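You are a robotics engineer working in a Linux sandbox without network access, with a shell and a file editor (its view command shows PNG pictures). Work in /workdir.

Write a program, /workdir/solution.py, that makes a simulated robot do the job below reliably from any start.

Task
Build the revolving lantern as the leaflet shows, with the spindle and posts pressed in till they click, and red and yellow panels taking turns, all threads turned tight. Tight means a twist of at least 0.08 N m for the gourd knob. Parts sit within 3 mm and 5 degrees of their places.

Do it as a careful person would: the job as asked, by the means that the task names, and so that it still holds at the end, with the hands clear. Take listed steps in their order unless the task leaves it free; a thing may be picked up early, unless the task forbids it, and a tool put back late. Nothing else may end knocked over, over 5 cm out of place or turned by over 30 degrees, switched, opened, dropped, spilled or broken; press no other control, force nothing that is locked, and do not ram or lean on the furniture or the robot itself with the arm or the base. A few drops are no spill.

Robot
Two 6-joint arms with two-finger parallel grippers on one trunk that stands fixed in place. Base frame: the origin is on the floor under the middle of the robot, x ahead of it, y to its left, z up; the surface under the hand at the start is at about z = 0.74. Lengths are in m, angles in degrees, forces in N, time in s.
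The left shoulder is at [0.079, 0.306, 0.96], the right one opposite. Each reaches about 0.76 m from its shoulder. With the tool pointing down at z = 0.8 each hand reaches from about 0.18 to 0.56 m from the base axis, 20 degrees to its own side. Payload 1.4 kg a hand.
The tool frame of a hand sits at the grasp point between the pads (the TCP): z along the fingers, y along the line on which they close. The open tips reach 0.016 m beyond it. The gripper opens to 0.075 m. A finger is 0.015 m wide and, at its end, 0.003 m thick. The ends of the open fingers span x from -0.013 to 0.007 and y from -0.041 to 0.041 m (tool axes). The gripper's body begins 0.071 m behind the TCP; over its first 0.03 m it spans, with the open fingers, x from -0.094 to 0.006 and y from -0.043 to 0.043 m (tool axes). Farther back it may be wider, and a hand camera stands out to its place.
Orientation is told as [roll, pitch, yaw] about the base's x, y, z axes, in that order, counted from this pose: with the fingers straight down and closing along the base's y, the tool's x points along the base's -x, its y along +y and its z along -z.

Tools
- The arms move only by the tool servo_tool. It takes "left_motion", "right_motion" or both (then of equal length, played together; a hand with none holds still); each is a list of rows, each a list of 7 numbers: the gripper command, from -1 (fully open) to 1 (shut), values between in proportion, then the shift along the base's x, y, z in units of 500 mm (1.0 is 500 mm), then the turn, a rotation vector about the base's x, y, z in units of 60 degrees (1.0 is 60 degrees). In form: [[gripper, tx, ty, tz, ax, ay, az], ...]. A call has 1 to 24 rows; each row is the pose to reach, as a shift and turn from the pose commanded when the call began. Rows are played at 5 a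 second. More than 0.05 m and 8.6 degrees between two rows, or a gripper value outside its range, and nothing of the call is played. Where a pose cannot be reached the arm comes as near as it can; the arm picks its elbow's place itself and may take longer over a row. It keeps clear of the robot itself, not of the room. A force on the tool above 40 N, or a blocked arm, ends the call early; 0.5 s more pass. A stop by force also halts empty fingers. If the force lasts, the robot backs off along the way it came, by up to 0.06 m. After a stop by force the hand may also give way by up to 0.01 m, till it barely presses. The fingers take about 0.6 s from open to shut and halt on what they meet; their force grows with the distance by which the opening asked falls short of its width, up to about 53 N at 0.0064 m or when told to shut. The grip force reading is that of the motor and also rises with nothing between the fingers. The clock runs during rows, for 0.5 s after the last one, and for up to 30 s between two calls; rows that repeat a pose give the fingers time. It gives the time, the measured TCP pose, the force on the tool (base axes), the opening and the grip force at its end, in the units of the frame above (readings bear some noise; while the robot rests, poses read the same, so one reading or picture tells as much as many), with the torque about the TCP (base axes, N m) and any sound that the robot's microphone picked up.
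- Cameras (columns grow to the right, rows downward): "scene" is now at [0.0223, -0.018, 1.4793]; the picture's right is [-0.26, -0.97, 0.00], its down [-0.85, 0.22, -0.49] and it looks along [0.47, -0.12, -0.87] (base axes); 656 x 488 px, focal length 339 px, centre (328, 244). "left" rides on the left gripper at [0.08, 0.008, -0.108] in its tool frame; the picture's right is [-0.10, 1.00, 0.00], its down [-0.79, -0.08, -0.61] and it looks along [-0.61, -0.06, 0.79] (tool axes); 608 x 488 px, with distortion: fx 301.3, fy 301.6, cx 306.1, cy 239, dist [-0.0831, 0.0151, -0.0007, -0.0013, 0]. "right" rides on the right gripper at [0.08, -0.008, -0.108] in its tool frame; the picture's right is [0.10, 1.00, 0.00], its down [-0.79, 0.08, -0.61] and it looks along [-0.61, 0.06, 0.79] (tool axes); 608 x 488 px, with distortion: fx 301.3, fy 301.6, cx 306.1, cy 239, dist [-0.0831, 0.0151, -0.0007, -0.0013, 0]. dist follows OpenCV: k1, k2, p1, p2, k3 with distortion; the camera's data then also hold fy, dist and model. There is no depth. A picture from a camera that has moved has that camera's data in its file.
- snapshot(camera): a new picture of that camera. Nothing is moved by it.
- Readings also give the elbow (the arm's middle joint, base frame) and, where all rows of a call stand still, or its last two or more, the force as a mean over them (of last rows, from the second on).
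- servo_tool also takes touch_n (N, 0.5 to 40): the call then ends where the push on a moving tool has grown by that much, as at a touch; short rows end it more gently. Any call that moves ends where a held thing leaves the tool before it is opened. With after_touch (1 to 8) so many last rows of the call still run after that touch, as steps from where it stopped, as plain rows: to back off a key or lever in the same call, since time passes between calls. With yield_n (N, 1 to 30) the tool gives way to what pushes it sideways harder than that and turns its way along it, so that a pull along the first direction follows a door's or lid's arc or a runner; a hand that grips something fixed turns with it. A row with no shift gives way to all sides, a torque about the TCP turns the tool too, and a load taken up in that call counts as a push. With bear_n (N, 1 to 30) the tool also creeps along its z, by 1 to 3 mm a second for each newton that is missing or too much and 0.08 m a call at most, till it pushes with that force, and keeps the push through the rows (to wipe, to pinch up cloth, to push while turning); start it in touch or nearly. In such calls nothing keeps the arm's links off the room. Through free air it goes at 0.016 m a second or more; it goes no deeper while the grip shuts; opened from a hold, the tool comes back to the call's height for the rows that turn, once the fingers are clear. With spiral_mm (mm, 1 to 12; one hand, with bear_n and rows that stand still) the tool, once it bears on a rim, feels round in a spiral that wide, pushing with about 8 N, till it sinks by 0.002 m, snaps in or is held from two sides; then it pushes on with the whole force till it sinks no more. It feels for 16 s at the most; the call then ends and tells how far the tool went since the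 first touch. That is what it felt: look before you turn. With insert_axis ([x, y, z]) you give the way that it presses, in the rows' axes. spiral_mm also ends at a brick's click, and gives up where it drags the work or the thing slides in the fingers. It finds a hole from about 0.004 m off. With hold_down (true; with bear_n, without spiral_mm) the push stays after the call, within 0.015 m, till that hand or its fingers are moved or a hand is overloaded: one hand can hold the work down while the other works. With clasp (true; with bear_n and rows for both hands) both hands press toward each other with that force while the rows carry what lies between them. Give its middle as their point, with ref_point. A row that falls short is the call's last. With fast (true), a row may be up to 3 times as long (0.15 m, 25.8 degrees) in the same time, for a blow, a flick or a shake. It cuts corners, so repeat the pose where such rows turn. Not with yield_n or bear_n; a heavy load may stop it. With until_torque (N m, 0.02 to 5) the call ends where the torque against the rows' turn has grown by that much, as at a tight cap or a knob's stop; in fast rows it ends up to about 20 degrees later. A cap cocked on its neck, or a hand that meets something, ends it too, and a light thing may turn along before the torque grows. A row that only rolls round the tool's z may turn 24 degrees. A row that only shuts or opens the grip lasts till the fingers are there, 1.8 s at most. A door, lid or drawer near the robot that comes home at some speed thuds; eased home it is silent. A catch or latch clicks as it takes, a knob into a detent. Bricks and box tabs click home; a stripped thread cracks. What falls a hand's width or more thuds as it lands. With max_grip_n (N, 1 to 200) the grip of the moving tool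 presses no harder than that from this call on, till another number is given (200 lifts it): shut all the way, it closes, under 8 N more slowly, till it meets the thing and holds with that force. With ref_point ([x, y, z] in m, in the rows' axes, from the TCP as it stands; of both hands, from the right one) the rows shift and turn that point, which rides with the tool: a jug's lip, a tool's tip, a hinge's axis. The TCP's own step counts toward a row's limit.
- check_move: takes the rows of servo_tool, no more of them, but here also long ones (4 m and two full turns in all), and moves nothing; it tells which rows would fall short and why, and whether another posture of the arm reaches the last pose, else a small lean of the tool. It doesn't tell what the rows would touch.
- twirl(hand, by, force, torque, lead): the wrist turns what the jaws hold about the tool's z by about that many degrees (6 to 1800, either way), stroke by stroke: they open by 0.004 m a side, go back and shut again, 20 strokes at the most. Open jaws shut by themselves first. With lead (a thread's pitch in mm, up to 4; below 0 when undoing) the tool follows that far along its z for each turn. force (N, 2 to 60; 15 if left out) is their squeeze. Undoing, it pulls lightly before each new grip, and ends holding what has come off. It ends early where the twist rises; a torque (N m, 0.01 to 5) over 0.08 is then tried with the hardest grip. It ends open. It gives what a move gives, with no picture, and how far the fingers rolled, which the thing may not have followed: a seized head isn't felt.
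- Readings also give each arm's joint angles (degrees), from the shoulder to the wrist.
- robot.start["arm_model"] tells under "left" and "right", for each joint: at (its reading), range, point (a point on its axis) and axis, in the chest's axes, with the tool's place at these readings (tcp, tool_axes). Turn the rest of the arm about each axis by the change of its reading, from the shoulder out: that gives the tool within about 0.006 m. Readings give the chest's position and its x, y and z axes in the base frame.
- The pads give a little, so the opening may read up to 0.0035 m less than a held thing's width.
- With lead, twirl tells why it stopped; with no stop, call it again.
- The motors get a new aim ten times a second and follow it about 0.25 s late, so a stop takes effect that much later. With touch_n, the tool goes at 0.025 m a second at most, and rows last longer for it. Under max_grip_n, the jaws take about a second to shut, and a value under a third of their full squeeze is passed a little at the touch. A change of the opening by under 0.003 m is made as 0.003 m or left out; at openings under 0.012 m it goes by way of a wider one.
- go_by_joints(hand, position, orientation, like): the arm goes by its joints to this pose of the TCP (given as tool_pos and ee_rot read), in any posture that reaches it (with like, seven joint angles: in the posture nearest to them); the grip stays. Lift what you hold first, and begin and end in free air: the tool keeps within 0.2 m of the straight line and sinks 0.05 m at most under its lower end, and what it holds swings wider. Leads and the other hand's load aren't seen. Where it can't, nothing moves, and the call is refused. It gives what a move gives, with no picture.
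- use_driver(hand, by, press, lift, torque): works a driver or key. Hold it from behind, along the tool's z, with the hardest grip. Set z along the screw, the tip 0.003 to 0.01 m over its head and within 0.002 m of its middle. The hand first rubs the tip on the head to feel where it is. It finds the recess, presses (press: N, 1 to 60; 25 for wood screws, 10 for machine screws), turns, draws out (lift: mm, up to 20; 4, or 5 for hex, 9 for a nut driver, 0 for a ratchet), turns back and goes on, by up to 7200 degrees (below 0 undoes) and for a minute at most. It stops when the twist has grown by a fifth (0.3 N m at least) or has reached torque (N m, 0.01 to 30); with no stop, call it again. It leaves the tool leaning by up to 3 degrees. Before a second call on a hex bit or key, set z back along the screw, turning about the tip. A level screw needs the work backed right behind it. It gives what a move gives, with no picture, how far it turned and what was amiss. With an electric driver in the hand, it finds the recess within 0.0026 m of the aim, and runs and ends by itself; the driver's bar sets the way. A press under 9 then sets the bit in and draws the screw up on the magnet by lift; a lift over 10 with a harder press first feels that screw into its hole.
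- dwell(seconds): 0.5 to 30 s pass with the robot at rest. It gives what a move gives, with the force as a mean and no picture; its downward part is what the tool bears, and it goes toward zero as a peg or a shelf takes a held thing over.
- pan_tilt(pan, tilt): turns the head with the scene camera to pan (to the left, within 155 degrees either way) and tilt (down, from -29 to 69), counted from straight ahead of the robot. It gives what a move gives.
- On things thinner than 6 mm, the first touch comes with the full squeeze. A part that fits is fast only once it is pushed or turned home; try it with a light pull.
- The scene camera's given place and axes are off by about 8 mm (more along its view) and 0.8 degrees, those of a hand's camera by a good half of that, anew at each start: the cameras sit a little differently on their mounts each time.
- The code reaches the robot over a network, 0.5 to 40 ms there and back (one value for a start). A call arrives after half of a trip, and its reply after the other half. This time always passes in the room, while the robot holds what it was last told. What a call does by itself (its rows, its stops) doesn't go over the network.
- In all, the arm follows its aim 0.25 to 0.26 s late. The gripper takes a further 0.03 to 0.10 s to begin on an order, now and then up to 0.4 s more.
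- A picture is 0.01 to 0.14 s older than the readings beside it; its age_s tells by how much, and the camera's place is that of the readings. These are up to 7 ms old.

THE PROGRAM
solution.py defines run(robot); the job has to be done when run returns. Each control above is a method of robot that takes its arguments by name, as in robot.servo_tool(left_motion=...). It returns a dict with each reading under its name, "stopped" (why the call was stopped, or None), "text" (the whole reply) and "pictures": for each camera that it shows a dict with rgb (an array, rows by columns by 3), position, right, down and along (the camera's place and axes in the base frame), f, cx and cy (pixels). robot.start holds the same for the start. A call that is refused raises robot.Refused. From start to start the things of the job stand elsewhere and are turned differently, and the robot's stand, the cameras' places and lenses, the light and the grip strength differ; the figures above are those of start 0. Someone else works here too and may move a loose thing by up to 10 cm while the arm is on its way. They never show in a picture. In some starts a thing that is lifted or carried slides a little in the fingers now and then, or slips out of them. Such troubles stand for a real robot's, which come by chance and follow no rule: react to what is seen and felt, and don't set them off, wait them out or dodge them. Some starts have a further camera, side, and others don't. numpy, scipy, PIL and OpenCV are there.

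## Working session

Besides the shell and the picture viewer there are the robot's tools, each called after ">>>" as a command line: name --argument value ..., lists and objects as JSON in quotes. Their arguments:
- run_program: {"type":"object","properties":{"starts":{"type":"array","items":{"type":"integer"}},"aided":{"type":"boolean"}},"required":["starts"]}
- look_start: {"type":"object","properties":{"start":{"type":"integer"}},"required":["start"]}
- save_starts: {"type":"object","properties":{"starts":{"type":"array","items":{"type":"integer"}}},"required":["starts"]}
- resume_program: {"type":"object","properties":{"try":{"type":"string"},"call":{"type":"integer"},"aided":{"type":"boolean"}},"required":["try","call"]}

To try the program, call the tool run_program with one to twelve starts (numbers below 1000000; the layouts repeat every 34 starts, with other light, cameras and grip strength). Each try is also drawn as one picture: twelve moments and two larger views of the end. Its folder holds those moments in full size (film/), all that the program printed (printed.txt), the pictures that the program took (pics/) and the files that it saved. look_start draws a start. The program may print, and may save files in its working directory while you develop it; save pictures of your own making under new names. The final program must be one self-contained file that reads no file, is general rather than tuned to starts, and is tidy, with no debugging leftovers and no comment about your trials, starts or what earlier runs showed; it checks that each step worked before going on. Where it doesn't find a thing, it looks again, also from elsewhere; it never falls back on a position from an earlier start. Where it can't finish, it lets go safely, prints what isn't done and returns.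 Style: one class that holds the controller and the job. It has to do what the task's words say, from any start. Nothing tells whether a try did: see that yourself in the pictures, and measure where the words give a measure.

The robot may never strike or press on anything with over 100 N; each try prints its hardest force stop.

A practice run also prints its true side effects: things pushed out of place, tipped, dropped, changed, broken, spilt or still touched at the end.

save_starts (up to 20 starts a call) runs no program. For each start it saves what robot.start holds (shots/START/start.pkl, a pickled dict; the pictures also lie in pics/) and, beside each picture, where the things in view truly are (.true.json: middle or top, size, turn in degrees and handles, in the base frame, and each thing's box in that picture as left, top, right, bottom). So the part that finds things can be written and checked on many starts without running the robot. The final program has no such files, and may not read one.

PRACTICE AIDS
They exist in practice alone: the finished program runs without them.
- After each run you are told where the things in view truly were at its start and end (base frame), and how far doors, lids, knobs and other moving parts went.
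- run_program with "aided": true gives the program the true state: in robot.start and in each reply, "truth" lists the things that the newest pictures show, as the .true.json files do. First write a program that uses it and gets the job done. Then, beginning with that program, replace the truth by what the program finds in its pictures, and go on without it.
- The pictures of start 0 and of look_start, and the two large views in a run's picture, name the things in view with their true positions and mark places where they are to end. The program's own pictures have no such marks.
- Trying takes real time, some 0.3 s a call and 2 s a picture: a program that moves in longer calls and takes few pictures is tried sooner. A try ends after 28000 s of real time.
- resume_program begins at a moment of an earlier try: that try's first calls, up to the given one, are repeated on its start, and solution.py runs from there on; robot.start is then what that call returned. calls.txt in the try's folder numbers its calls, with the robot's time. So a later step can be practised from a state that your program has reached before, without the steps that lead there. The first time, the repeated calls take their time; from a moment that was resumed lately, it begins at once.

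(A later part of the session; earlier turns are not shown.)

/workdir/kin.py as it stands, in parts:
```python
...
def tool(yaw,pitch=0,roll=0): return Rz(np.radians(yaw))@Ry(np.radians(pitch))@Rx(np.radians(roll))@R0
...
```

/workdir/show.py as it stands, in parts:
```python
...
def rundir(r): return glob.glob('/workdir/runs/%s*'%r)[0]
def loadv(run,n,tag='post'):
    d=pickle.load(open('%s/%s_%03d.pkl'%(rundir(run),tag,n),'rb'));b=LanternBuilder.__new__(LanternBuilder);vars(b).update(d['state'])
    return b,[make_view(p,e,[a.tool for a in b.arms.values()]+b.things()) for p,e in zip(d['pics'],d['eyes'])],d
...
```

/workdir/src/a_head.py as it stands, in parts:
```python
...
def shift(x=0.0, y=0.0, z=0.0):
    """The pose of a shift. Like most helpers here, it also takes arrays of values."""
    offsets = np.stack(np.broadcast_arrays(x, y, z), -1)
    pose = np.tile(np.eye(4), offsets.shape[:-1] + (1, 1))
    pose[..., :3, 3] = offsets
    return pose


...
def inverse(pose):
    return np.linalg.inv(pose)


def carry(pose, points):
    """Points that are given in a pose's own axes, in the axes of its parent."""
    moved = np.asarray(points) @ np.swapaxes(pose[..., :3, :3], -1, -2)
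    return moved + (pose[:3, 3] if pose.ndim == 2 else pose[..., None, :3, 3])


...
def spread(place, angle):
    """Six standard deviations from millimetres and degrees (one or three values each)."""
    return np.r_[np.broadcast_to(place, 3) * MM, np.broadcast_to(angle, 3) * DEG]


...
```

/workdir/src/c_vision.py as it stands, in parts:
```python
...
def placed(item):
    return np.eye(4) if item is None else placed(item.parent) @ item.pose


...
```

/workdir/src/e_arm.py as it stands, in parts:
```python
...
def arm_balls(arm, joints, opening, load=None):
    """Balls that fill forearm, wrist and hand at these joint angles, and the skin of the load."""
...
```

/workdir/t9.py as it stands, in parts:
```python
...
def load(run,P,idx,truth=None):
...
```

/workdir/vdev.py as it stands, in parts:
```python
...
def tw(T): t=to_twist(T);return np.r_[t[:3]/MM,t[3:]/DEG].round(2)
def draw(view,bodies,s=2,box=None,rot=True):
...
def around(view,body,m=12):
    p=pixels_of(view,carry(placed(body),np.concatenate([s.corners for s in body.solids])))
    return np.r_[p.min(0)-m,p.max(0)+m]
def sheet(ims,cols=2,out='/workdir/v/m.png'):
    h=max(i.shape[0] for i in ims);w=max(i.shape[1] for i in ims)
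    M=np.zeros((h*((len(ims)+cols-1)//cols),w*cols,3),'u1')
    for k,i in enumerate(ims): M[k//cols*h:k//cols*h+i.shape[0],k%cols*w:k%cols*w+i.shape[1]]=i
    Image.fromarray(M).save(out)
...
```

```bash
cd /workdir; ls -la --time-style=full-iso runs/023*/log.txt runs/023*/mark_survey*; du -sh runs/023*; grep -v "^  #" runs/023_start102/log.txt | grep -v LOOK | cut -c1-120 | grep -v "^PLAN panel"
```

```text
-rw-r--r-- 1 agent agent  88677 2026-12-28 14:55:07.877701584 +0000 runs/023_start102/log.txt
-rw-r--r-- 1 agent agent 393028 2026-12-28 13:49:24.318387232 +0000 runs/023_start102/mark_survey_007.pkl
-rw-r--r-- 1 agent agent  94315 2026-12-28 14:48:11.760542132 +0000 runs/023_start132/log.txt
-rw-r--r-- 1 agent agent 393004 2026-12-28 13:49:23.960214928 +0000 runs/023_start132/mark_survey_008.pkl
292M	runs/023_start102
341M	runs/023_start132
FIND base True 0.6s seen 0.86/253 [ 412.3  -148.84  740.      0.      0.    -30.87]
FIND post rack True 0.2s seen 0.99/73 [522.45 129.55 740.     0.     0.    -0.69]
FIND panel rack True 0.2s seen 0.71/45 [ 508.24 -424.27  740.      0.      0.     -0.55]
FIND crown True 0.6s seen 0.84/342 [367.02 178.08 740.     0.    -0.    36.79]
FIND rotor True 0.9s seen 0.93/52 [ 286.68 -387.72  740.      0.      0.     -0.23]
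FIND leaflet True 1.1s seen 0.38/186 [ 589.07 -155.34  740.     -0.      0.     -0.97]
FIND ring True 0.6s seen 0.85/41 [ 411.46 -633.94  740.      0.      0.     61.66]
FIND knob True 1.3s seen 0.72/26 [ 364.11 -548.73  754.    -46.     81.21   46.  ]
=== MARK survey call 7 t 20.3
=== MARK clear_site call 7 t 20.3
PLAN base 1 0.1s cost 0.7 right [ 411.84 -149.05  776.51   -0.      0.     29.53] [310.   -70.   776.5    0.    -0.    4
released base [ 0.71 -0.23  0.   -0.    0.   -0.38] seen 0.83
PLAN spindle 1 0.1s cost 2.2 right [514.39   8.4  855.64   2.69 -21.89  13.83] [309.2  -72.84 869.93   7.9  -21.04  40.6
rel spindle [ 0.39 -0.99  6.72 -0.09 -0.2  -0.27] seen 0.72
rel spindle [-6.5   1.96 -3.67  0.1   1.17  0.21] seen 0.72
released spindle [-0.03  0.37  0.81  0.38 -0.19 -0.22] seen 0.76
=== MARK spindle call 53 t 60.8
PLAN ring 1 0.0s cost 7.6 right [ 412.31 -636.75  759.     -5.52   17.43   34.84] [313.07 -70.89 777.04 -18.22  11.35 11
SLID ring [-0.39  0.17  0.08  0.32 -0.68 -0.59]
rel ring [-0.98 -0.82 10.61 -0.21  0.17 -0.12] seen 0.53
rel ring [0.36 0.47 6.62 0.09 0.02 0.01] seen 0.55
rel ring [ 0.22  0.24 -0.45 -0.05  0.14 -0.02] seen 0.55
released ring [ 0.19  0.14 -0.29  0.17 -0.27 -0.06] seen 0.68
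=== MARK ring call 91 t 98.8
PLAN rotor 1 0.1s cost 0.0 right [ 286.46 -387.5   809.92   -0.65   -4.97  -14.95] [311.03 -72.48 887.75   1.81  -4.8   
rel rotor [ 0.02 -0.65 11.29 -0.18 -0.08 -0.01] seen 0.75
rel rotor [-0.27 -0.1  -0.59 -0.14  0.02  0.09] seen 0.75
released rotor [-0.27  0.3   0.14 -0.52  0.07  0.27] seen 0.71
=== MARK rotor call 118 t 123.8
PLAN post 1 1 0.0s cost 1.6 right [516.22  46.23 871.73  17.57 -30.89  57.48] [ 326.8  -160.26  884.37    3.34  -33.9   
rel post 1 [-0.5   0.4   4.99  0.29 -0.08 -0.  ] seen 0.73
rel post 1 [ -8.57 -10.31  -9.84  -1.62   1.24   0.4 ] seen 0.73
released post 1 [-0.55 -0.33 -0.18 -0.01  0.19  0.13] seen 0.81
=== MARK post 1 call 151 t 153.0
PLAN post 2 1 0.0s cost 0.6 left [516.69  91.45 872.8  -10.61 -18.08 -60.24] [ 242.18 -128.38  885.47   -8.49  -18.78  -
rel post 2 [-0.87  0.25  6.96 -0.09 -0.01 -0.02] seen 0.66
rel post 2 [-2.45  3.32 -3.79  0.49 -0.01 -0.01] seen 0.66
released post 2 [ 0.06 -0.06  0.02  0.01  0.06  0.06] seen 0.71
=== MARK post 2 call 181 t 183.5
PLAN post 3 1 0.0s cost 2.3 left [516.19 132.66 872.81 -10.57 -18.1  -60.01] [394.16 -96.63 885.57  -8.51 -18.79 -48.47]
rel post 3 [-2.29 -1.59  3.78 -0.22 -0.03  0.02] seen 0.74
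rel post 3 [-0.9  -0.51 -2.62  0.   -0.02 -0.04] seen 0.74
released post 3 [-0.24 -0.79 -0.64  0.1   0.04  0.54] seen 0.77
=== MARK post 3 call 211 t 209.7
PLAN post 4 1 0.0s cost 0.7 left [515.9  172.42 872.81 -10.54 -18.1  -59.87] [223.53 -39.56 885.49  -8.4  -18.82 -47.82]
SLID post 4 [ 1.41 -0.16 -0.59 -0.67  0.21  0.24]
rel post 4 [-1.33 -0.07  7.64 -0.16  0.08 -0.34] seen 0.54
rel post 4 [-0.41  2.7  -1.49  0.24 -0.02 -0.13] seen 0.54
released post 4 [-0.32  0.18  0.32  0.07  0.11 -0.18] seen 0.63
=== MARK post 4 call 240 t 234.6
PLAN post 5 1 0.0s cost 0.7 left [517.42 213.07 872.83 -10.58 -18.09 -60.13] [377.64  -8.39 885.59  -8.49 -18.8  -48.31]
rel post 5 [-0.29 -1.41  6.48 -0.39 -0.08 -0.12] seen 0.68
rel post 5 [-0.23  0.15 -3.2   0.05  0.17 -0.01] seen 0.68
released post 5 [ 0.72 -1.03 -0.74  0.21 -0.01  0.11] seen 0.68
=== MARK post 5 call 271 t 261.0
PLAN post 6 1 0.0s cost 0.0 left [516.75 249.8  872.84  -0.11 -20.02  -0.74] [291.17  20.74 885.52  -8.43 -18.83 -47.95]
rel post 6 [ 0.35 -0.62  7.   -0.03 -0.14  0.03] seen 0.49
rel post 6 [-3.17 -0.17 -3.4  -0.01  0.77 -0.06] seen 0.49
released post 6 [-0.35 -0.1  -0.39 -0.07  0.44  0.17] seen 0.50
=== MARK post 6 call 301 t 287.4
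rel panel 1 [ -0.17  -0.05 119.26  -0.15   0.25   0.03] seen 0.87
rel panel 1 [ 0.67  1.65 -0.19  0.5   0.01  0.08] seen 0.87
released panel 1 [ 1.2  -0.04  0.24 -0.01  0.03 -0.88] seen 0.74
=== MARK panel 1 call 329 t 314.0
rel panel 5 [  0.17  -0.37 118.56   0.07   0.11  -0.21] seen 0.84
rel panel 5 [ 2.3  -0.95 -0.61 -0.   -0.52 -0.45] seen 0.84
released panel 5 [ 0.18 -0.01 -0.06  0.19  0.03 -0.07] seen 0.76
=== MARK panel 5 call 356 t 340.3
rel panel 2 [  0.6   -0.23 119.82   0.12  -0.31   0.27] seen 0.79
rel panel 2 [ 3.08 -0.76  2.09 -0.22 -0.82  0.39] seen 0.79
released panel 2 [ 1.01 -0.09  1.07  0.25  0.91  0.58] seen 0.84
=== MARK panel 2 call 381 t 363.6
rel panel 4 [ -0.02   0.16 120.27  -0.    -0.01   0.15] seen 0.87
rel panel 4 [ 0.34  1.49  0.07 -0.04 -0.19  0.19] seen 0.87
released panel 4 [ 0.87  0.03 -0.23  0.41  0.42  0.18] seen 0.82
=== MARK panel 4 call 406 t 388.7
rel panel 3 [ -1.01  -0.28 118.27   0.2    0.05  -0.15] seen 0.74
rel panel 3 [ 0.89 -0.84  0.01 -0.35 -0.    0.03] seen 0.74
released panel 3 [-0.08 -0.55  0.17 -0.52  0.11  0.07] seen 0.79
=== MARK panel 3 call 435 t 416.4
rel panel 6 [ -1.88  -0.35 119.41   0.03  -0.13  -0.17] seen 0.80
rel panel 6 [ 0.05 -0.85  0.13  0.28 -0.08  0.19] seen 0.80
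released panel 6 [ 0.59 -0.9  -0.3  -0.11 -0.3   0.86] seen 0.75
=== MARK panel 6 call 463 t 445.0
PLAN crown 1 0.0s cost 1.4 left [361.73 177.55 766.79  -1.38 -19.99  -8.05] [311.83 -67.75 926.75 -11.11 -17.92 -63.12]
rel crown [ 0.32  0.54  6.47 -0.16 -0.21  0.14] seen 0.70
rel crown [ 0.62  0.27  0.43 -0.38 -0.42  0.13] seen 0.70
released crown [-0.15 -0.39  0.94  0.03  0.11 -0.19] seen 0.73
=== MARK crown call 488 t 468.1
FIND knob True 1.1s seen 0.90/44 [ 363.7  -552.78  754.    -41.37   82.93   41.37]
PLAN knob 1 0.0s cost 6.0 right [ 373.61 -539.63  762.82  -16.64   33.36   51.21] [ 238.57 -534.67  759.85  -28.06  -36.
released knob [ 1.26 -0.92  0.   -0.    0.   -0.03] seen 0.63
PLAN knob 1 0.0s cost 3.7 right [ 249.6  -546.61  763.     -0.      0.    -45.03] [310.75 -70.12 962.58   0.01  -0.04 -3
SLID knob [ 0.56  0.1  -1.18 -0.01 -1.77  0.06]
SLID knob [ 0.26 -0.03 -0.36  0.26  1.9  -0.  ]
rel knob [-0.62  0.33  4.21  0.1   0.53  0.05] seen 0.76
rel knob [-0.62  0.1   0.86  0.23  0.34 -0.25] seen 0.78
=== MARK screw_knob call 589 t 630.9
```

View /workdir/runs/023_start102/film.png

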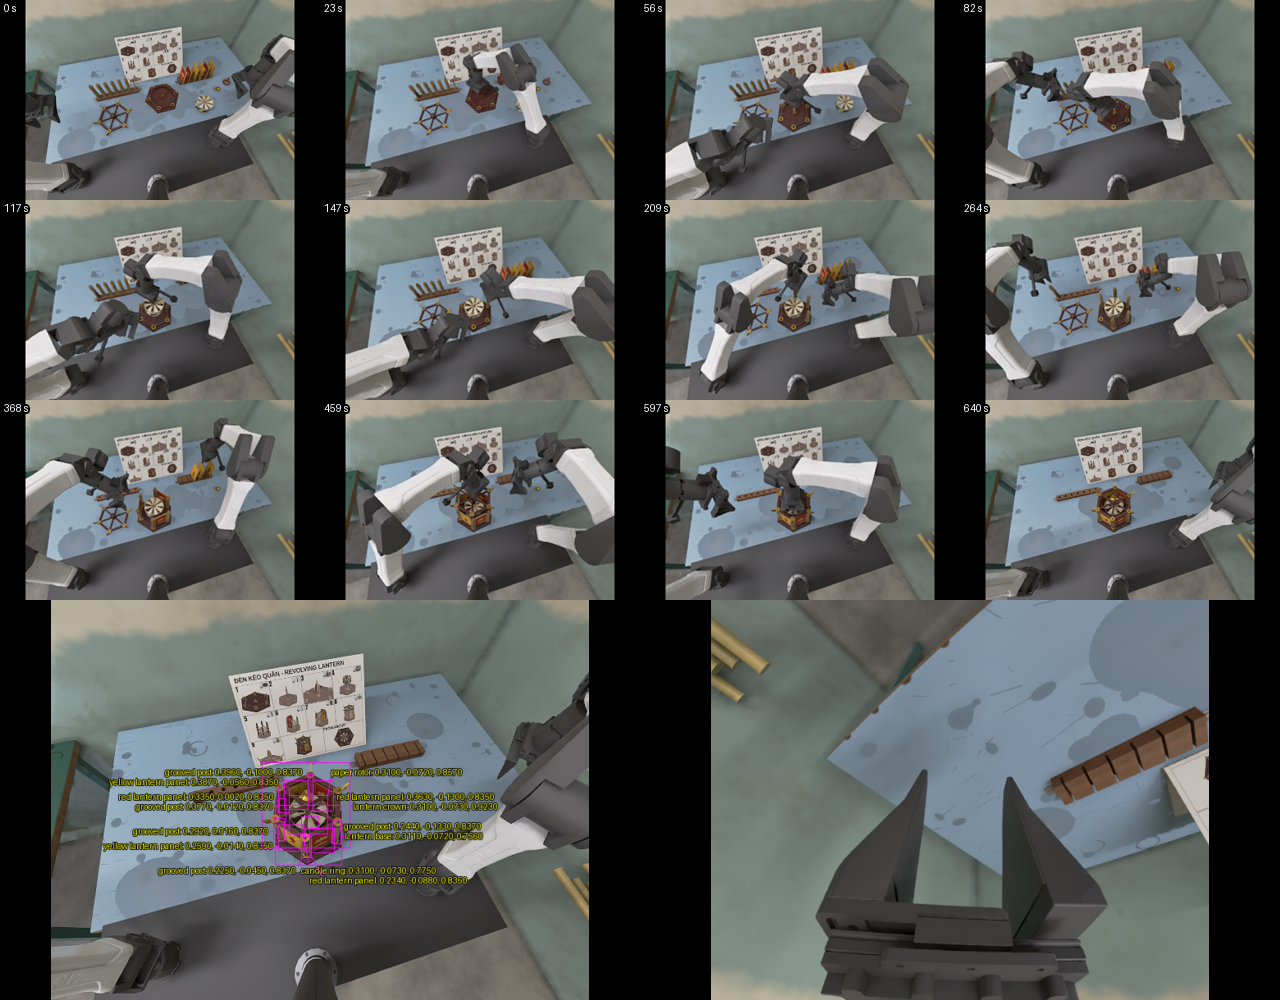

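```bash
cd /workdir; grep -v "^  #" runs/023_start132/log.txt | grep -v LOOK | cut -c1-150 | grep -v "^PLAN panel\|^PLAN post\|^rel p\|MARK p"; sed -n '/MARK crown/,$p' runs/023_start132/log.txt | sed -n '1,60p' | cut -c1-210
```

```text
FIND base True 0.5s seen 0.83/191 [395.56  55.44 740.     0.     0.    16.66]
FIND post rack True 0.2s seen 0.87/52 [507.7  322.93 740.     0.     0.    -0.97]
FIND panel rack True 0.2s seen 0.74/47 [ 496.52 -226.86  740.     -0.      0.     -0.3 ]
FIND crown True 0.5s seen 0.89/280 [298.91 326.11 740.    -0.     0.    28.18]
FIND rotor True 0.9s seen 0.88/39 [ 313.92 -239.6   740.     -0.      0.      0.01]
FIND leaflet True 1.1s seen 0.43/156 [624.32  91.76 740.    -0.     0.   -13.45]
FIND ring False 0.6s seen 0.04/47 [0. 0. 0. 0. 0. 0.]
FIND knob True 1.5s seen 1.00/18 [ 396.92 -380.22  754.    -58.24   75.66   58.24]
=== MARK survey call 8 t 21.0
=== MARK clear_site call 8 t 21.0
PLAN base 1 0.1s cost 0.7 left [396.79  55.95 776.5   -0.     0.01 -28.1 ] [300.  -40.  776.5  -0.   -0.  -58.1]
released base [ 0.43  0.45  0.   -0.    0.   -0.42] seen 0.84
PLAN spindle 1 0.0s cost 1.4 left [503.57 204.36 855.63  -0.12 -22.    -0.6 ] [296.58 -35.51 869.93 -11.23 -20.04 -57.78]
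rel spindle [-0.37  0.28  7.91 -0.26 -0.13 -0.02] seen 0.76
rel spindle [-0.23 -0.9  -0.09 -0.35 -0.13 -0.16] seen 0.76
released spindle [-0.18  0.08  0.34 -0.2  -0.52 -0.07] seen 0.77
=== MARK spindle call 52 t 67.8
FIND ring False 0.4s seen 0.06/45 [0. 0. 0. 0. 0. 0.]
FIND ring False 0.4s seen 0.10/184 [0. 0. 0. 0. 0. 0.]
FIND ring False 0.3s seen 0.28/86 [0. 0. 0. 0. 0. 0.]
FIND ring False 0.3s seen 0.00/161 [0. 0. 0. 0. 0. 0.]
FIND ring False 0.4s seen 0.07/72 [0. 0. 0. 0. 0. 0.]
FIND ring False 0.4s seen 0.27/26 [0. 0. 0. 0. 0. 0.]
FIND ring False 0.3s seen 0.04/126 [0. 0. 0. 0. 0. 0.]
FIND ring False 0.4s seen 0.13/48 [0. 0. 0. 0. 0. 0.]
TROUBLE the ring is nowhere to be seen ['mount', 'seek']
=== MARK trouble call 70 t 99.3
FIND ring False 0.4s seen 0.05/46 [0. 0. 0. 0. 0. 0.]
FIND ring False 0.4s seen 0.10/98 [0. 0. 0. 0. 0. 0.]
FIND ring False 0.3s seen 0.12/86 [0. 0. 0. 0. 0. 0.]
FIND ring False 0.4s seen 0.00/177 [0. 0. 0. 0. 0. 0.]
FIND ring False 0.4s seen 0.09/64 [0. 0. 0. 0. 0. 0.]
FIND ring False 0.3s seen 0.30/48 [0. 0. 0. 0. 0. 0.]
FIND ring False 0.3s seen 0.10/69 [0. 0. 0. 0. 0. 0.]
FIND ring False 0.3s seen 0.14/47 [0. 0. 0. 0. 0. 0.]
TROUBLE the ring is nowhere to be seen ['mount', 'seek']
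=== MARK trouble call 87 t 126.8
FIND ring False 0.3s seen 0.05/46 [0. 0. 0. 0. 0. 0.]
FIND ring False 0.4s seen 0.16/144 [0. 0. 0. 0. 0. 0.]
FIND ring True 0.3s seen 0.81/92 [ 589.33 -229.18  740.      0.     -0.      0.14]
PLAN ring 1 0.0s cost inf
PLAN ring 36 0.1s cost 7.4 right [ 589.33 -229.18  759.     11.75   15.36  -74.21] [299.87 -40.77 777.04   6.84  17.12 -43.18]
PLAN ring 1 0.0s cost inf
PLAN ring 1 0.0s cost 10.1 right [ 605.66 -237.41  769.63   23.87  -32.77   69.33] [ 291.35 -557.3   769.63   -5.92  -37.69  -17.2 ]
PLAN ring 1 0.0s cost inf
PLAN ring 1 0.0s cost inf
FIND ring False 0.4s seen 0.10/99 [ 589.52 -230.18  740.      0.     -0.      0.12]
TROUBLE the ring is not where it was ['mount', 'fetch', 'prepare', 'relocate', 'take', 'confirm']
=== MARK trouble call 95 t 140.4
FIND ring False 0.4s seen 0.04/46 [ 589.52 -230.18  740.      0.     -0.      0.12]
FIND ring True 0.5s seen 0.76/93 [ 601.39 -288.33  740.      0.     -0.      8.23]
PLAN ring 1 0.0s cost inf
PLAN ring 36 0.2s cost 7.4 right [ 601.39 -288.33  759.     -1.29   17.97    8.16] [300.43 -42.01 777.04   6.82  17.13 -43.04]
PLAN ring 1 0.0s cost 15.8 right [ 599.22 -291.24  758.31   11.61  -23.16   52.35] [ 296.81 -538.85  758.31   -8.02  -24.13  -36.18]
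PLAN ring 1 0.0s cost 8.8 right [ 614.89 -291.55  770.79   12.62  -28.19   47.09] [ 289.71 -550.82  770.79  -18.77  -25.94  -70.04]
PLAN ring 1 0.0s cost inf
PLAN ring 1 0.0s cost 10.7 right [ 590.89 -311.14  772.32    9.81  -18.36   55.63] [ 284.74 -520.24  772.32  -11.13  -17.88  -63.1 ]
released ring [-2.47 -0.9  -0.    0.    0.   -0.62] seen 0.54
PLAN ring 1 0.0s cost 7.4 right [ 300.2  -537.35  759.      5.87   17.35  -37.08] [300.43 -42.01 777.04   6.82  17.13 -43.04]
FIND ring True 0.5s seen 0.44/200 [ 299.21 -538.    740.      0.     -0.      2.06]
rel ring [-0.67  0.22  8.4   0.03  0.01 -0.1 ] seen 0.57
rel ring [-0.83  0.54  1.05 -0.08  0.02 -0.21] seen 0.57
released ring [-0.36  0.13 -0.21  0.56 -0.6  -0.35] seen 0.74
=== MARK ring call 142 t 196.6
PLAN rotor 1 0.1s cost 0.3 right [ 311.92 -241.06  809.92    0.63   -4.97   14.47] [299.24 -40.49 887.69   2.01  -4.73  46.19]
rel rotor [ 0.39 -0.65 10.19  0.18 -0.14 -0.13] seen 0.79
rel rotor [ 0.23  0.07  0.04  0.2  -0.21 -0.04] seen 0.79
released rotor [-0.16  0.23 -0.14 -0.51 -0.16  0.32] seen 0.74
=== MARK rotor call 169 t 220.5
released post 1 [ 0.51 -0.81 -0.58  0.04 -0.4   0.08] seen 0.76
released post 2 [ 0.19 -0.3  -1.11  0.53  0.09  0.29] seen 0.69
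released post 3 [-0.24 -0.17 -0.18 -0.02  0.08  0.56] seen 0.69
released post 4 [-0.36 -0.14 -0.22  0.37  0.15  0.39] seen 0.54
released post 5 [ 0.32  0.24 -0.08 -0.15  0.39  0.45] seen 0.74
SLID post 6 [ 0.2   0.08  2.81 -0.08  0.52  0.01]
released post 6 [ 0.76 -0.17 -0.4   0.03 -0.14  0.15] seen 0.60
released panel 1 [ 0.35 -0.28  0.15  0.2  -0.02  0.57] seen 0.85
released panel 2 [ 0.89  0.26  0.5  -0.    0.91  0.54] seen 0.86
released panel 5 [-0.06 -0.41 -0.4   0.22 -0.15 -0.2 ] seen 0.89
released panel 4 [ 0.4   0.07 -0.29  0.28  0.08  0.17] seen 0.96
SLID panel 6 [-0.17 -0.04 -2.91 -0.33 -0.29 -0.39]
released panel 6 [ 0.34 -0.13 -0.09 -0.14 -0.07  0.16] seen 0.91
SLID panel 3 [-3.38  0.11 -1.48 -0.38 -0.02 -0.66]
released panel 3 [-0.01 -0.65 -0.36 -0.12  0.02 -0.03] seen 0.90
PLAN crown 1 0.0s cost 0.7 left [299.3  323.8  767.68   3.73  -9.53  42.83] [298.52 -37.64 927.6   -5.18  -9.23 -58.98]
rel crown [-0.31  0.41  5.82 -0.2   0.15 -0.2 ] seen 0.75
rel crown [-0.09  0.21  1.43 -0.03 -0.32 -0.01] seen 0.75
released crown [-0.19  0.36  0.83 -0.03  0.07 -0.02] seen 0.76
=== MARK crown call 548 t 594.2
FIND knob True 0.9s seen 1.00/63 [ 395.51 -384.96  754.    -54.88   77.34   54.88]
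PLAN knob 1 0.0s cost 8.0 right [ 402.02 -366.37  760.47  -34.17  -24.25 -105.17] [ 242.51 -539.33  762.58   -5.63   42.75   14.29]
SLID knob [-5.03  0.09  8.57 -0.06  6.69 -0.01]
FIND knob True 0.9s seen 0.92/57 [ 264.53 -542.27  754.      5.09   89.9    -5.09]
TROUBLE the knob is not where it was ['screw_knob', 'start_knob', 'stand_knob', 'relocate', 'set_down', 'let_go', 'let_go', 'confirm']
=== MARK trouble call 566 t 620.1
FIND knob True 0.8s seen 0.98/58 [ 263.69 -542.41  754.      3.44   89.95   -3.44]
PLAN knob 1 0.0s cost 6.9 right [ 280.11 -543.66  762.82    1.37   35.98   -4.23] [ 238.57 -534.67  759.85  -28.06  -36.57  -71.24]
TROUBLE the knob has slipped out of the fingers ['screw_knob', 'start_knob', 'stand_knob', 'relocate', 'set_down', 'travel', 'try_travel', 'servo', 'c
=== MARK trouble call 577 t 636.1
FIND knob True 1.0s seen 0.91/18 [ 369.21 -481.04  754.    -57.14   76.22   57.14]
FIND knob True 1.0s seen 1.00/80 [ 363.02 -484.06  754.    -50.44   79.37   50.44]
PLAN knob 1 0.1s cost 3.6 right [ 370.46 -468.19  762.58  -24.29   38.22   61.67] [ 333.93 -393.93  759.53  -18.43  -44.51  -42.4 ]
released knob [-1.41 -0.71 -0.01 -0.   -0.   -0.08] seen 0.62
PLAN knob 1 0.0s cost inf
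PLAN knob 36 0.1s cost inf
PLAN knob 1 0.0s cost inf
TROUBLE no hand can bring the knob to its place ['screw_knob', 'start_knob', 'fetch', 'prepare']
=== MARK trouble call 600 t 663.2
FIND knob True 1.1s seen 0.94/64 [ 338.61 -401.54  740.     -0.     -0.     -0.69]
PLAN knob 1 0.0s cost inf
PLAN knob 36 0.1s cost inf
PLAN knob 1 0.0s cost inf
TROUBLE no hand can bring the knob to its place ['screw_knob', 'start_knob', 'fetch', 'prepare']
=== MARK trouble call 602 t 666.0
FIND knob True 1.1s seen 0.98/61 [ 338.31 -401.73  740.     -0.     -0.     -0.01]
PLAN knob 1 0.0s cost inf
PLAN knob 36 0.1s cost inf
PLAN knob 1 0.0s cost inf
TROUBLE no hand can bring the knob to its place ['screw_knob', 'start_knob', 'fetch', 'prepare']
=== MARK trouble call 604 t 668.2
FIND knob True 1.1s seen 0.95/54 [ 338.47 -402.02  740.      0.     -0.      0.07]
PLAN knob 1 0.0s cost inf
PLAN knob 36 0.1s cost inf
PLAN knob 1 0.0s cost inf
TROUBLE no hand can bring the knob to its place ['screw_knob', 'start_knob', 'fetch', 'prepare']
=== MARK trouble call 606 t 670.5
=== MARK screw_knob call 606 t 670.5
=== MARK crown call 548 t 594.2
  #549 t598.4  l 16rows g56 d[-94.8 565.3  26.3] r[  3.4   0.7 104.3] -> [ 210.9  531.9 1006.1] F[0.2, 0.8, 0.4] M[-0.01, 0.01, 0.02] w56.0  
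  #550 t601.4  r 12rows g75 d[ 231.  -250.8 -171.3] r[ -9.7  22.3 -53.3] -> [ 374.1 -314.8  877.6] F[2.9, 0.8, -0.2] M[0.0, 0.01, -0.03] w74.8  
LOOK #551 right 0.10s tool[ 0.32  0.06  0.61  0.06  0.05 -0.05]  all 0.84 base:0.58/123(2.0) panelrack:0.95/214(0.7) knob:1.00/47(1.4)
FIND knob True 0.9s seen 1.00/63 [ 395.51 -384.96  754.    -54.88   77.34   54.88]
PLAN knob 1 0.0s cost 8.0 right [ 402.02 -366.37  760.47  -34.17  -24.25 -105.17] [ 242.51 -539.33  762.58   -5.63   42.75   14.29]
  #552 t605.9  r 15rows g48 d[ 43.7 -49.5 -75.7] r[-20.1 -13.5 -99.2] -> [ 418.  -363.8  805.4] F[3.1, 1.0, -0.3] M[0.02, 0.02, 0.01] w47.8  
LOOK #553 right 0.09s tool[-0.36  0.61  0.   -0.03  0.01  0.25]  all 0.84 panelrack:0.88/60(2.9) knob:0.81/101(1.9)
  #554 t606.8  r 1rows g48 d[-2.   2.1 -7.9] r[-0.2  0.3  0.6] -> [ 415.2 -361.7  798. ] F[0.6, 0.4, 1.2] M[-0.03, 0.05, -0.04] w47.8  
  #555 t607.5  r 1rows g48 d[ 0.5  0.1 -1.7] r[-0.2  0.  -0. ] -> [ 415.4 -361.1  795.2] F[-4.3, -1.7, 1.5] M[-0.02, 0.0, -0.01] w47.8  
  #556 t608.5  r 2rows g48 d[  0.3  -0.7 -30.4] r[-0.2 -0.3 -0.1] -> [ 416.6 -361.7  765.5] F[-0.4, -0.5, -0.1] M[0.03, 0.02, -0.03] w47.8  
LOOK #557 right 0.09s tool[-0.32  0.29 -0.45 -0.04  0.02  0.15]  all 0.79 panelrack:0.84/63(2.9) knob:0.75/93(1.0)
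  #558 t609.3  r 1rows g48 d[-0.2  0.6 -4. ] r[0.1 0.1 0.3] -> [ 416.5 -361.7  760.7] F[0.6, 0.7, 0.0] M[0.01, -0.03, 0.0] w47.8  
  #559 t610.8  r 1rows g0 d[0. 0. 0.] r[0. 0. 0.] -> [ 416.3 -361.7  760.4] F[-0.1, -0.4, 0.5] M[0.04, 0.0, -0.01] w26.8  
  #560 t611.9  r 3rows g0 d[-0.   0.1 29.5] r[-0.3  0.   0.1] -> [ 415.3 -361.8  786.2] F[-1.9, -0.7, 0.2] M[0.03, -0.02, -0.02] w26.8  
  #561 t616.7  r 21rows g0 d[-158.1 -178.4   10. ] r[65.7 67.9 99.3] -> [ 258.9 -538.7  800.1] F[-0.4, -0.9, -0.3] M[-0.02, 0.01, 0.02] w26.8  
SLID knob [-5.03  0.09  8.57 -0.06  6.69 -0.01]
LOOK #562 right 0.13s tool[-0.  0.  0. -0.  0.  0.] grip[-5.03  0.09  8.57 -0.06  6.69 -0.01] all 0.63 knob:0.63/86(10.4)
  #563 t618.2  r 4rows g0 d[  0.4  -1.2 -25.7] r[ 2.  -6.5  0.3] -> [ 260.  -539.8  772.8] F[1.2, 1.1, -0.9] M[-0.02, -0.01, 0.02] w26.8  
  #564 t619.1  r 1rows g48 d[0. 0. 0.] r[0. 0. 0.] -> [ 259.4 -540.5  773.8] F[-1.4, 1.0, 0.9] M[-0.08, -0.02, -0.01] w47.8  
  #565 t620.1  r 2rows g48 d[ 1.1  1.  40.9] r[-0.2  0.1  0.2] -> [ 260.3 -540.1  813.4] F[2.6, -1.2, -1.4] M[-0.04, -0.05, 0.04] w47.8  
LOOK #566 right 0.09s tool[-0.  0.  0.  0. -0.  0.]  all 0.00 knob:0.00/72(0.0)
FIND knob True 0.9s seen 0.92/57 [ 264.53 -542.27  754.      5.09   89.9    -5.09]
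TROUBLE the knob is not where it was ['screw_knob', 'start_knob', 'stand_knob', 'relocate', 'set_down', 'let_go', 'let_go', 'confirm']
=== MARK trouble call 566 t 620.1
  #567 t623.4  r 9rows g75 d[19.8 20.8 78.7] r[ -4.2 -32.  -48.2] -> [ 280.  -520.9  891.8] F[1.8, -0.9, -0.2] M[-0.05, 0.0, 0.04] w74.8  
LOOK #568 right 0.09s tool[ 0.14  0.06  0.12  0.09  0.02 -0.09]  all 0.97 panelrack:0.95/103(3.8) knob:1.00/56(0.9)
FIND knob True 0.8s seen 0.98/58 [ 263.69 -542.41  754.      3.44   89.95   -3.44]
PLAN knob 1 0.0s cost 6.9 right [ 280.11 -543.66  762.82    1.37   35.98   -4.23] [ 238.57 -534.67  759.85  -28.06  -36.57  -71.24]
  #569 t626.2  r 7rows g48 d[ 16.3 -23.4 -83.8] r[ 9.6 29.1 29. ] -> [ 295.4 -542.8  810.6] F[-1.9, 1.8, 0.9] M[0.01, -0.01, -0.04] w47.8  
LOOK #570 right 0.09s tool[ 0.43 -0.09  0.04  0.02  0.02  0.02]  all 0.93 panelrack:1.00/21(1.3) knob:0.90/60(2.0)
  #571 t627.1  r 1rows g48 d[ 2.8 -0.8 -7.4] r[ 0.1  0.2 -0.1] -> [ 298.2 -543.6  802.1] F[-4.7, 2.7, 1.8] M[0.01, 0.01, -0.02] w47.8  
  #572 t628.0  r 2rows g48 d[  0.1  -0.9 -31. ] r[-0.   0.2  0.1] -> [ 298.4 -544.5  771.5] F[-5.3, 3.4, 2.7] M[-0.04, -0.06, -0.01] w47.8  
LOOK #573 right 0.09s tool[ 0.26  0.05 -0.25  0.01 -0.    0.  ]  all 0.60 knob:0.60/78(0.6)
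  #574 t628.9  r 1rows g48 d[ 0.3 -0.9 -3.7] r[-0.  -0.1 -0.8] -> [ 299.3 -546.   768.4] F[-0.9, 0.8, 0.6] M[-0.02, 0.01, 0.01] w47.8  
  #575 t629.8  r 1rows g0 d[0. 0. 0.] r[0. 0. 0.] -> [ 299.5 -546.5  768.5] F[0.9, -0.7, 0.1] M[-0.03, -0.01, 0.03] w26.4  
  #576 t631.0  r 3rows g0 d[ 0.5  0.  30.2] r[-0.1 -0.1  0. ] -> [ 300.1 -545.6  793.7] F[-4.1, 2.8, 0.9] M[-0.04, -0.07, -0.02] w26.4  
  #577 t636.1  r 24rows g0 d[-45.5  10.7   2.4] r[-52.6 -66.  -55.6] -> [ 256.9 -533.7  803.3] F[0.9, 0.0, 3.4] M[0.09, 0.04, -0.01] w0.0  {'stopped': 'stopped in row 24 (right hand): the held thing left the to
TROUBLE the knob has slipped out of the fingers ['screw_knob', 'start_knob', 'stand_knob', 'relocate', 'set_down', 'travel', 'try_travel', 'servo', 'check_load']
=== MARK trouble call 577 t 636.1
  #578 t637.1  r 1rows g20 d[0. 0. 0.] r[0. 0. 0.] -> [ 256.9 -533.8  803.5] F[0.3, 0.0, 0.9] M[0.04, 0.01, -0.01] w20.0  
  #579 t638.0  r 2rows g20 d[ 0.9  0.1 35.1] r[-0.1 -0.  -0. ] -> [ 256.2 -533.8  836.1] F[0.3, -0.1, -1.6] M[-0.04, -0.06, 0.0] w20.0  
  #580 t639.0  r 2rows g20 d[ 0.5  0.3 34.5] r[-0.  0. -0.] -> [ 257.7 -532.8  871.2] F[-0.2, -0.3, -1.7] M[-0.06, -0.04, 0.02] w20.0  
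  #581 t640.9  r 7rows g20 d[-37.1   4.5 135.2] r[28.5 18.6 28.3] -> [ 223.1 -528.3 1007.1] F[-1.6, 3.7, -2.7] M[-0.01, -0.02, -0.01] w20.0  
FIND knob True 1.0s seen 0.91/18 [ 369.21 -481.04  754.    -57.14   76.22   57.14]
  #583 t643.5  r 5rows g75 d[  99.     3.7 -123.3] r[ 5.5  6.5 11.1] -> [ 321.1 -523.9  882.7] F[0.3, -0.3, -0.6] M[0.0, 0.0, 0.03] w75.0  
LOOK #584 right 0.10s tool[-0.11  0.56 -0.    0.02  0.01 -0.05]  all 0.74 panelrack:0.94/103(0.6) knob:0.39/57(4.4)
FIND knob True 1.0s seen 1.00/80 [ 363.02 -484.06  754.    -50.44   79.37   50.44]
PLAN knob 1 0.1s cost 3.6 right [ 370.46 -468.19  762.58  -24.29   38.22   61.67] [ 333.93 -393.93  759.53  -18.43  -44.51  -42.4 ]
  #585 t648.2  r 15rows g48 d[ 64.8  58.7 -78.1] r[-14.6  50.   91.7] -> [ 385.3 -466.1  808.9] F[-0.7, -0.6, 1.5] M[0.01, 0.03, -0.05] w48.0  
LOOK #586 right 0.09s tool[ 0.27 -0.03 -0.04 -0.    0.01  0.01]  all 0.93 knob:0.93/60(1.0)
  #587 t649.2  r 1rows g48 d[ 0.3  1.4 -8.2] r[0.  0.  0.6] -> [ 385.6 -465.   800.2] F[0.0, -0.1, 1.6] M[0.01, 0.02, -0.05] w48.0  
  #588 t650.1  r 2rows g48 d[  0.1   0.2 -32.1] r[-0.   0.1  0.2] -> [ 385.  -465.1  767.4] F[0.5, 0.1, 1.9] M[0.03, 0.0, 0.0] w48.0  
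LOOK #589 right 0.09s tool[ 0.23  0.08 -0.31 -0.    0.01  0.01]  all 0.71 knob:0.71/75(1.1)
  #590 t651.0  r 1rows g48 d[ 0.6 -0.8 -3. ] r[-0.1 -0.2  0.7] -> [ 388.5 -465.1  766. ] F[1.3, 1.2, 1.5] M[0.25, 0.0, -0.11] w48.0  
  #591 t651.7  r 1rows g48 d[-2.2 -0.6 -1.2] r[-0.3  0.2 -0.3] -> [ 388.3 -465.3  766.1] F[2.5, 0.2, 3.7] M[0.62, -0.04, -0.18] w47.8  
  #592 t652.5  r 1rows g48 d[-2.  -0.4 -1.3] r[-0.1  0.2 -0.2] -> [ 387.8 -465.4  766.3] F[0.4, 0.8, 4.2] M[0.43, -0.04, -0.07] w47.8  
  #593 t653.9  r 1rows g0 d[0. 0. 0.] r[0. 0. 0.] -> [ 384.2 -465.6  765.5] F[0.8, 1.8, 3.4] M[0.52, -0.05, -0.07] w26.8  
  #594 t655.0  r 3rows g0 d[-3.2  0.1 29.5] r[0.3 1.2 0.2] -> [ 377.7 -464.9  787.4] F[0.2, 1.2, -1.5] M[0.07, -0.01, 0.0] w26.8  
  #595 t659.8  r 21rows g0 d[-32.2  74.3   2.8] r[  19.8 -102.5  -83.3] -> [ 346.2 -393.4  792.2] F[-0.2, -0.2, 0.2] M[-0.03, 0.0, 0.0] w26.8  
```

View /workdir/runs/023_start132/film.png

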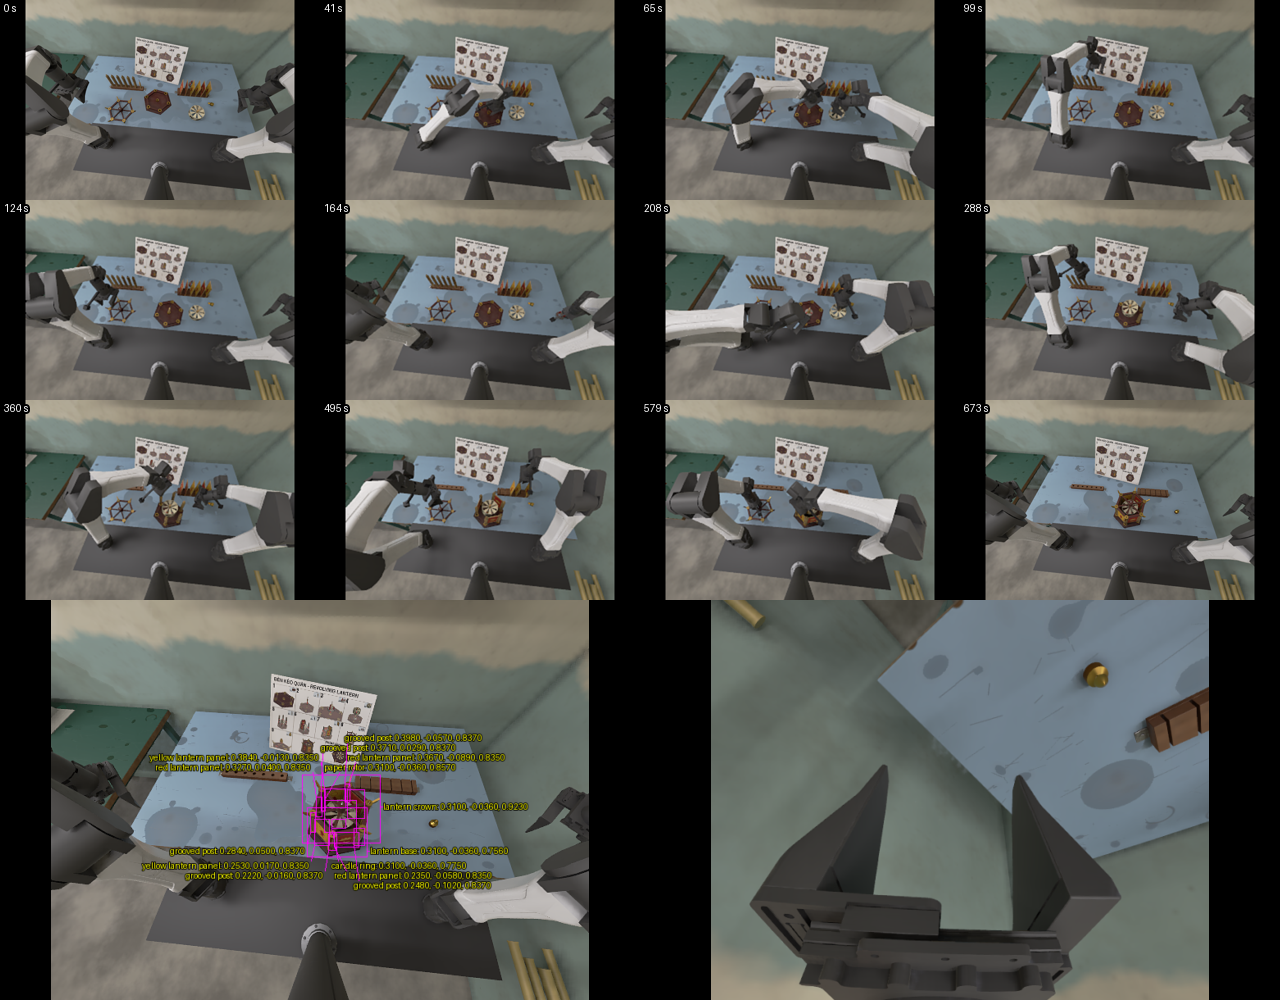

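```bash
cd /workdir; export OMP_NUM_THREADS=1; cat > t31.py <<'EOF'
from show import *
R='023_start132'
ims=[]
for n in (557,562,566,573,589):
    b,vs,d=loadv(R,n);v=vs[0];box=around(v,b.kit['knob'],0);c=(box[:2]+box[2:])/2
    ims.append(draw(v,[b.kit['knob']] if n!=566 else [],4,np.r_[c-60,c+60]))
    print(n,[ (t['centre'],t['tilt']) for t in d['truth']['things'] if 'knob' in t['name']] if isinstance(d['truth'],dict) else [(t['centre'],t['tilt'],t['size']) for t in d['truth'] if 'knob' in t['name']],tw(placed(b.kit['knob'])))
a=b.arms['right'];print(a.joints,tw(inverse(a.read)@a.tool.pose));c,r=arm_balls(a,a.joints,.048);z=c[:,2]-r-TABLE
for k in np.argsort(z)[[0,6,12,20]]: print(z[k].round(4),(carry(inverse(a.tool.pose),c[k])*1000).round(),r[k])
print(np.sqrt(np.diag(a.tool.doubt))/spread(1,1))
ims.append(cv2.resize(draw(v,v.bodies,1),(600,480)))
sheet(ims,3)
for f in sorted(glob.glob(rundir(R)+'/post_0[6-9]*.pkl')):
    d=pickle.load(open(f,'rb'));T=d['truth'];T=T['things'] if isinstance(T,dict) else T
    r=[(t['centre'],t['yaw']) for t in T if 'ring' in t['name']]
    if r: print(f[-7:-4],r,end=' ')
EOF
python3 t31.py
```

```text
557 [] [ 395.09 -382.85  754.    -55.31   77.13   55.31]
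562 [] [ 237.14 -539.94  765.73    6.13    0.08 -165.06]
566 [] [ 241.36 -539.37  740.      0.      0.      0.  ]
573 [] [ 265.97 -543.28  754.      4.29   89.93   -4.29]
589 [] [ 363.36 -484.19  754.    -51.21   79.04   51.21]
[ -4.643  54.258  96.703  45.628 130.611 -63.924] [ 4.99 12.96  6.96 -1.43 -0.28 -0.38]
0.0093 [ -6. -26.  14.] 0.0015891129032258064
0.0122 [-14. -27.   1.] 0.002794758064516129
0.0134 [-63. -38. -54.] 0.008450000000000001
0.016 [  3. -26.  14.] 0.0015891129032258064
[0.896 0.856 0.76  0.158 0.155 0.166]
061 [([0.603, -0.225, 0.756], -29.0)] 063 [([0.603, -0.225, 0.756], -29.0)] 065 [([0.603, -0.225, 0.756], -29.0)] 068 [([0.603, -0.225, 0.756], -29.0)] 070 [([0.603, -0.225, 0.756], -29.0)] 074 [([0.603, -0.225, 0.756], -29.0)] 076 [([0.603, -0.225, 0.756], -29.0)] 078 [([0.603, -0.225, 0.756], -29.0)] 080 [([0.603, -0.225, 0.756], -29.0)] 082 [([0.603, -0.225, 0.756], -29.0)] 085 [([0.603, -0.225, 0.756], -29.0)] 087 [([0.603, -0.225, 0.756], -29.0)] 091 [([0.603, -0.225, 0.756], -29.0)] 093 [([0.603, -0.225, 0.756], -29.0)] 095 [([0.613, -0.279, 0.756], -24.0)] 099 [([0.613, -0.279, 0.756], -24.0)] 
```

View /workdir/v/m.png

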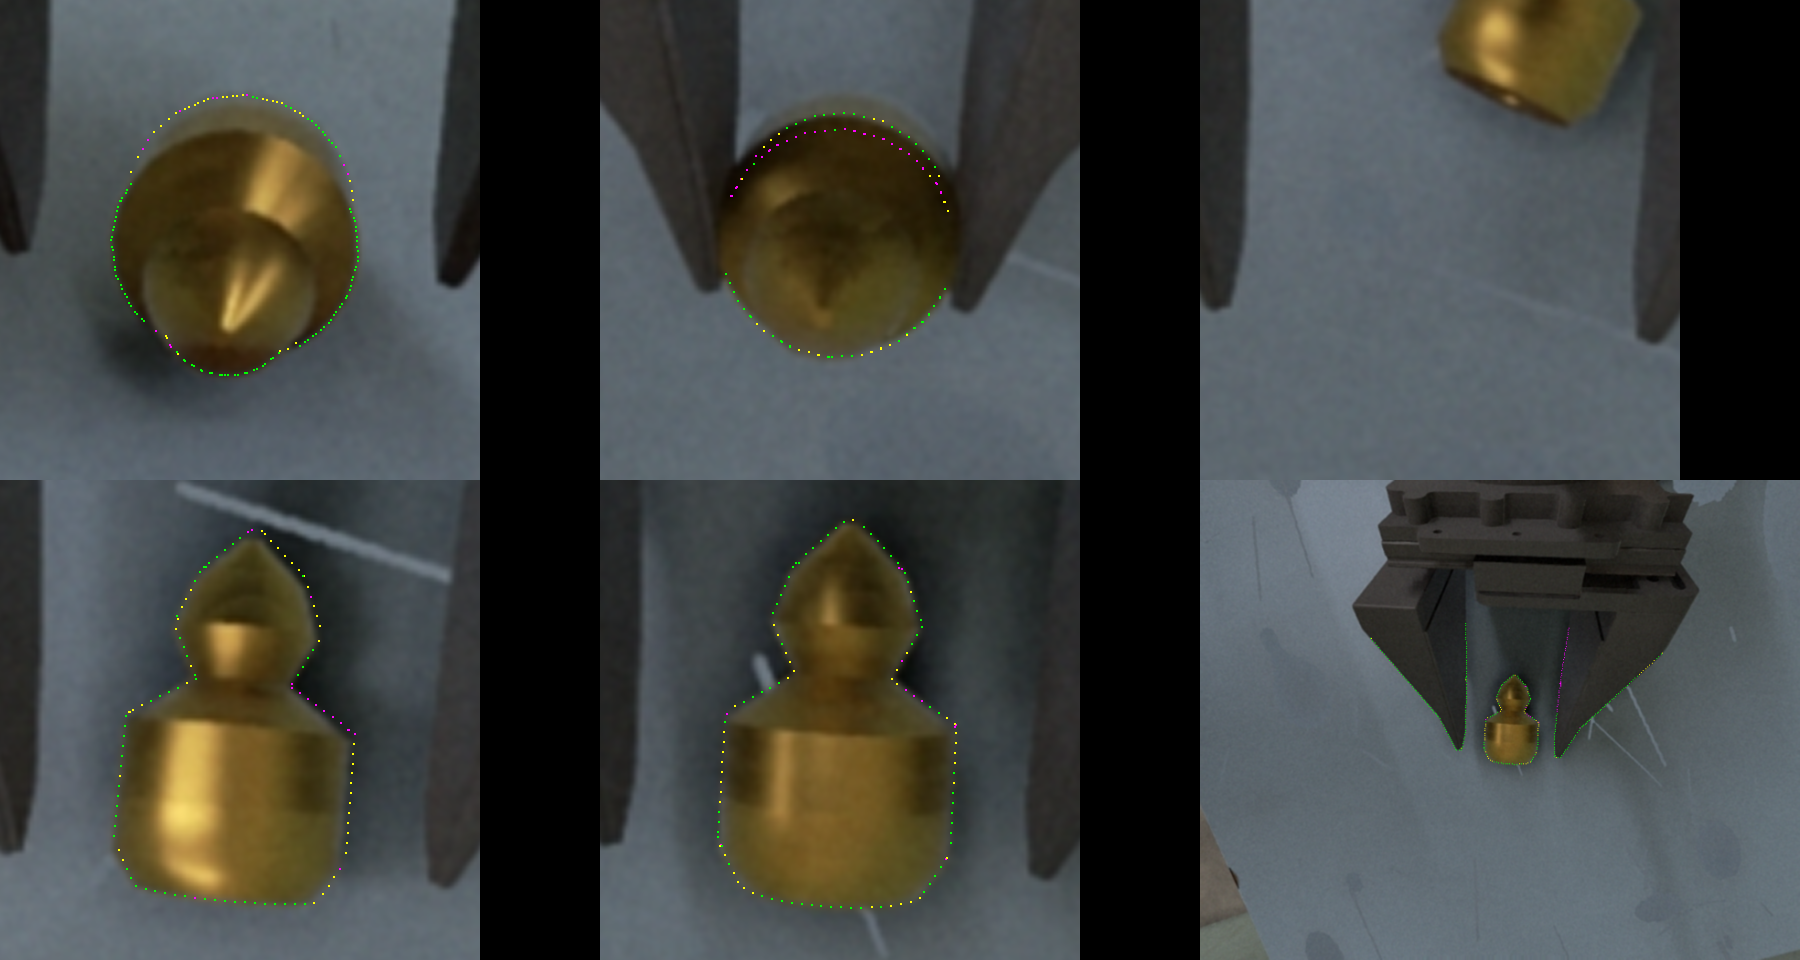

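```bash
cd /workdir; export OMP_NUM_THREADS=1; ls runs/023_start132/post_0[5-9]* | tr '\n' ' ' | sed 's/runs.023_start132.post_//g'; cat > t31.py <<'EOF'
from show import *
R='023_start132'
ims=[]
for n in (57,59,74,76,91,93):
    try: b,vs,d=loadv(R,n)
    except Exception as e: print(n,'none');continue
    v=vs[0];t=b.kit['ring'];t.pose=shift(.589,-.229,TABLE);t.known=True
    if not any(x is t for x in v.bodies): v.bodies.append(t)
    print(n,tw(placed(v.eye))[:3]);ims.append(draw(v,[t],1))
sheet(ims,3)
EOF
python3 t31.py
```

```text
052.pkl 057.pkl 059.pkl 061.pkl 063.pkl 065.pkl 068.pkl 070.pkl 074.pkl 076.pkl 078.pkl 080.pkl 082.pkl 085.pkl 087.pkl 091.pkl 093.pkl 095.pkl 099.pkl 57 [ 403.21 -366.16  919.61]
59 [ 439.98 -247.2  1018.74]
74 [ 401.75 -365.41  919.72]
76 [ 442.26 -247.65 1018.1 ]
91 [ 402.66 -367.17  922.2 ]
93 [ 388.95 -207.87 1005.13]
```

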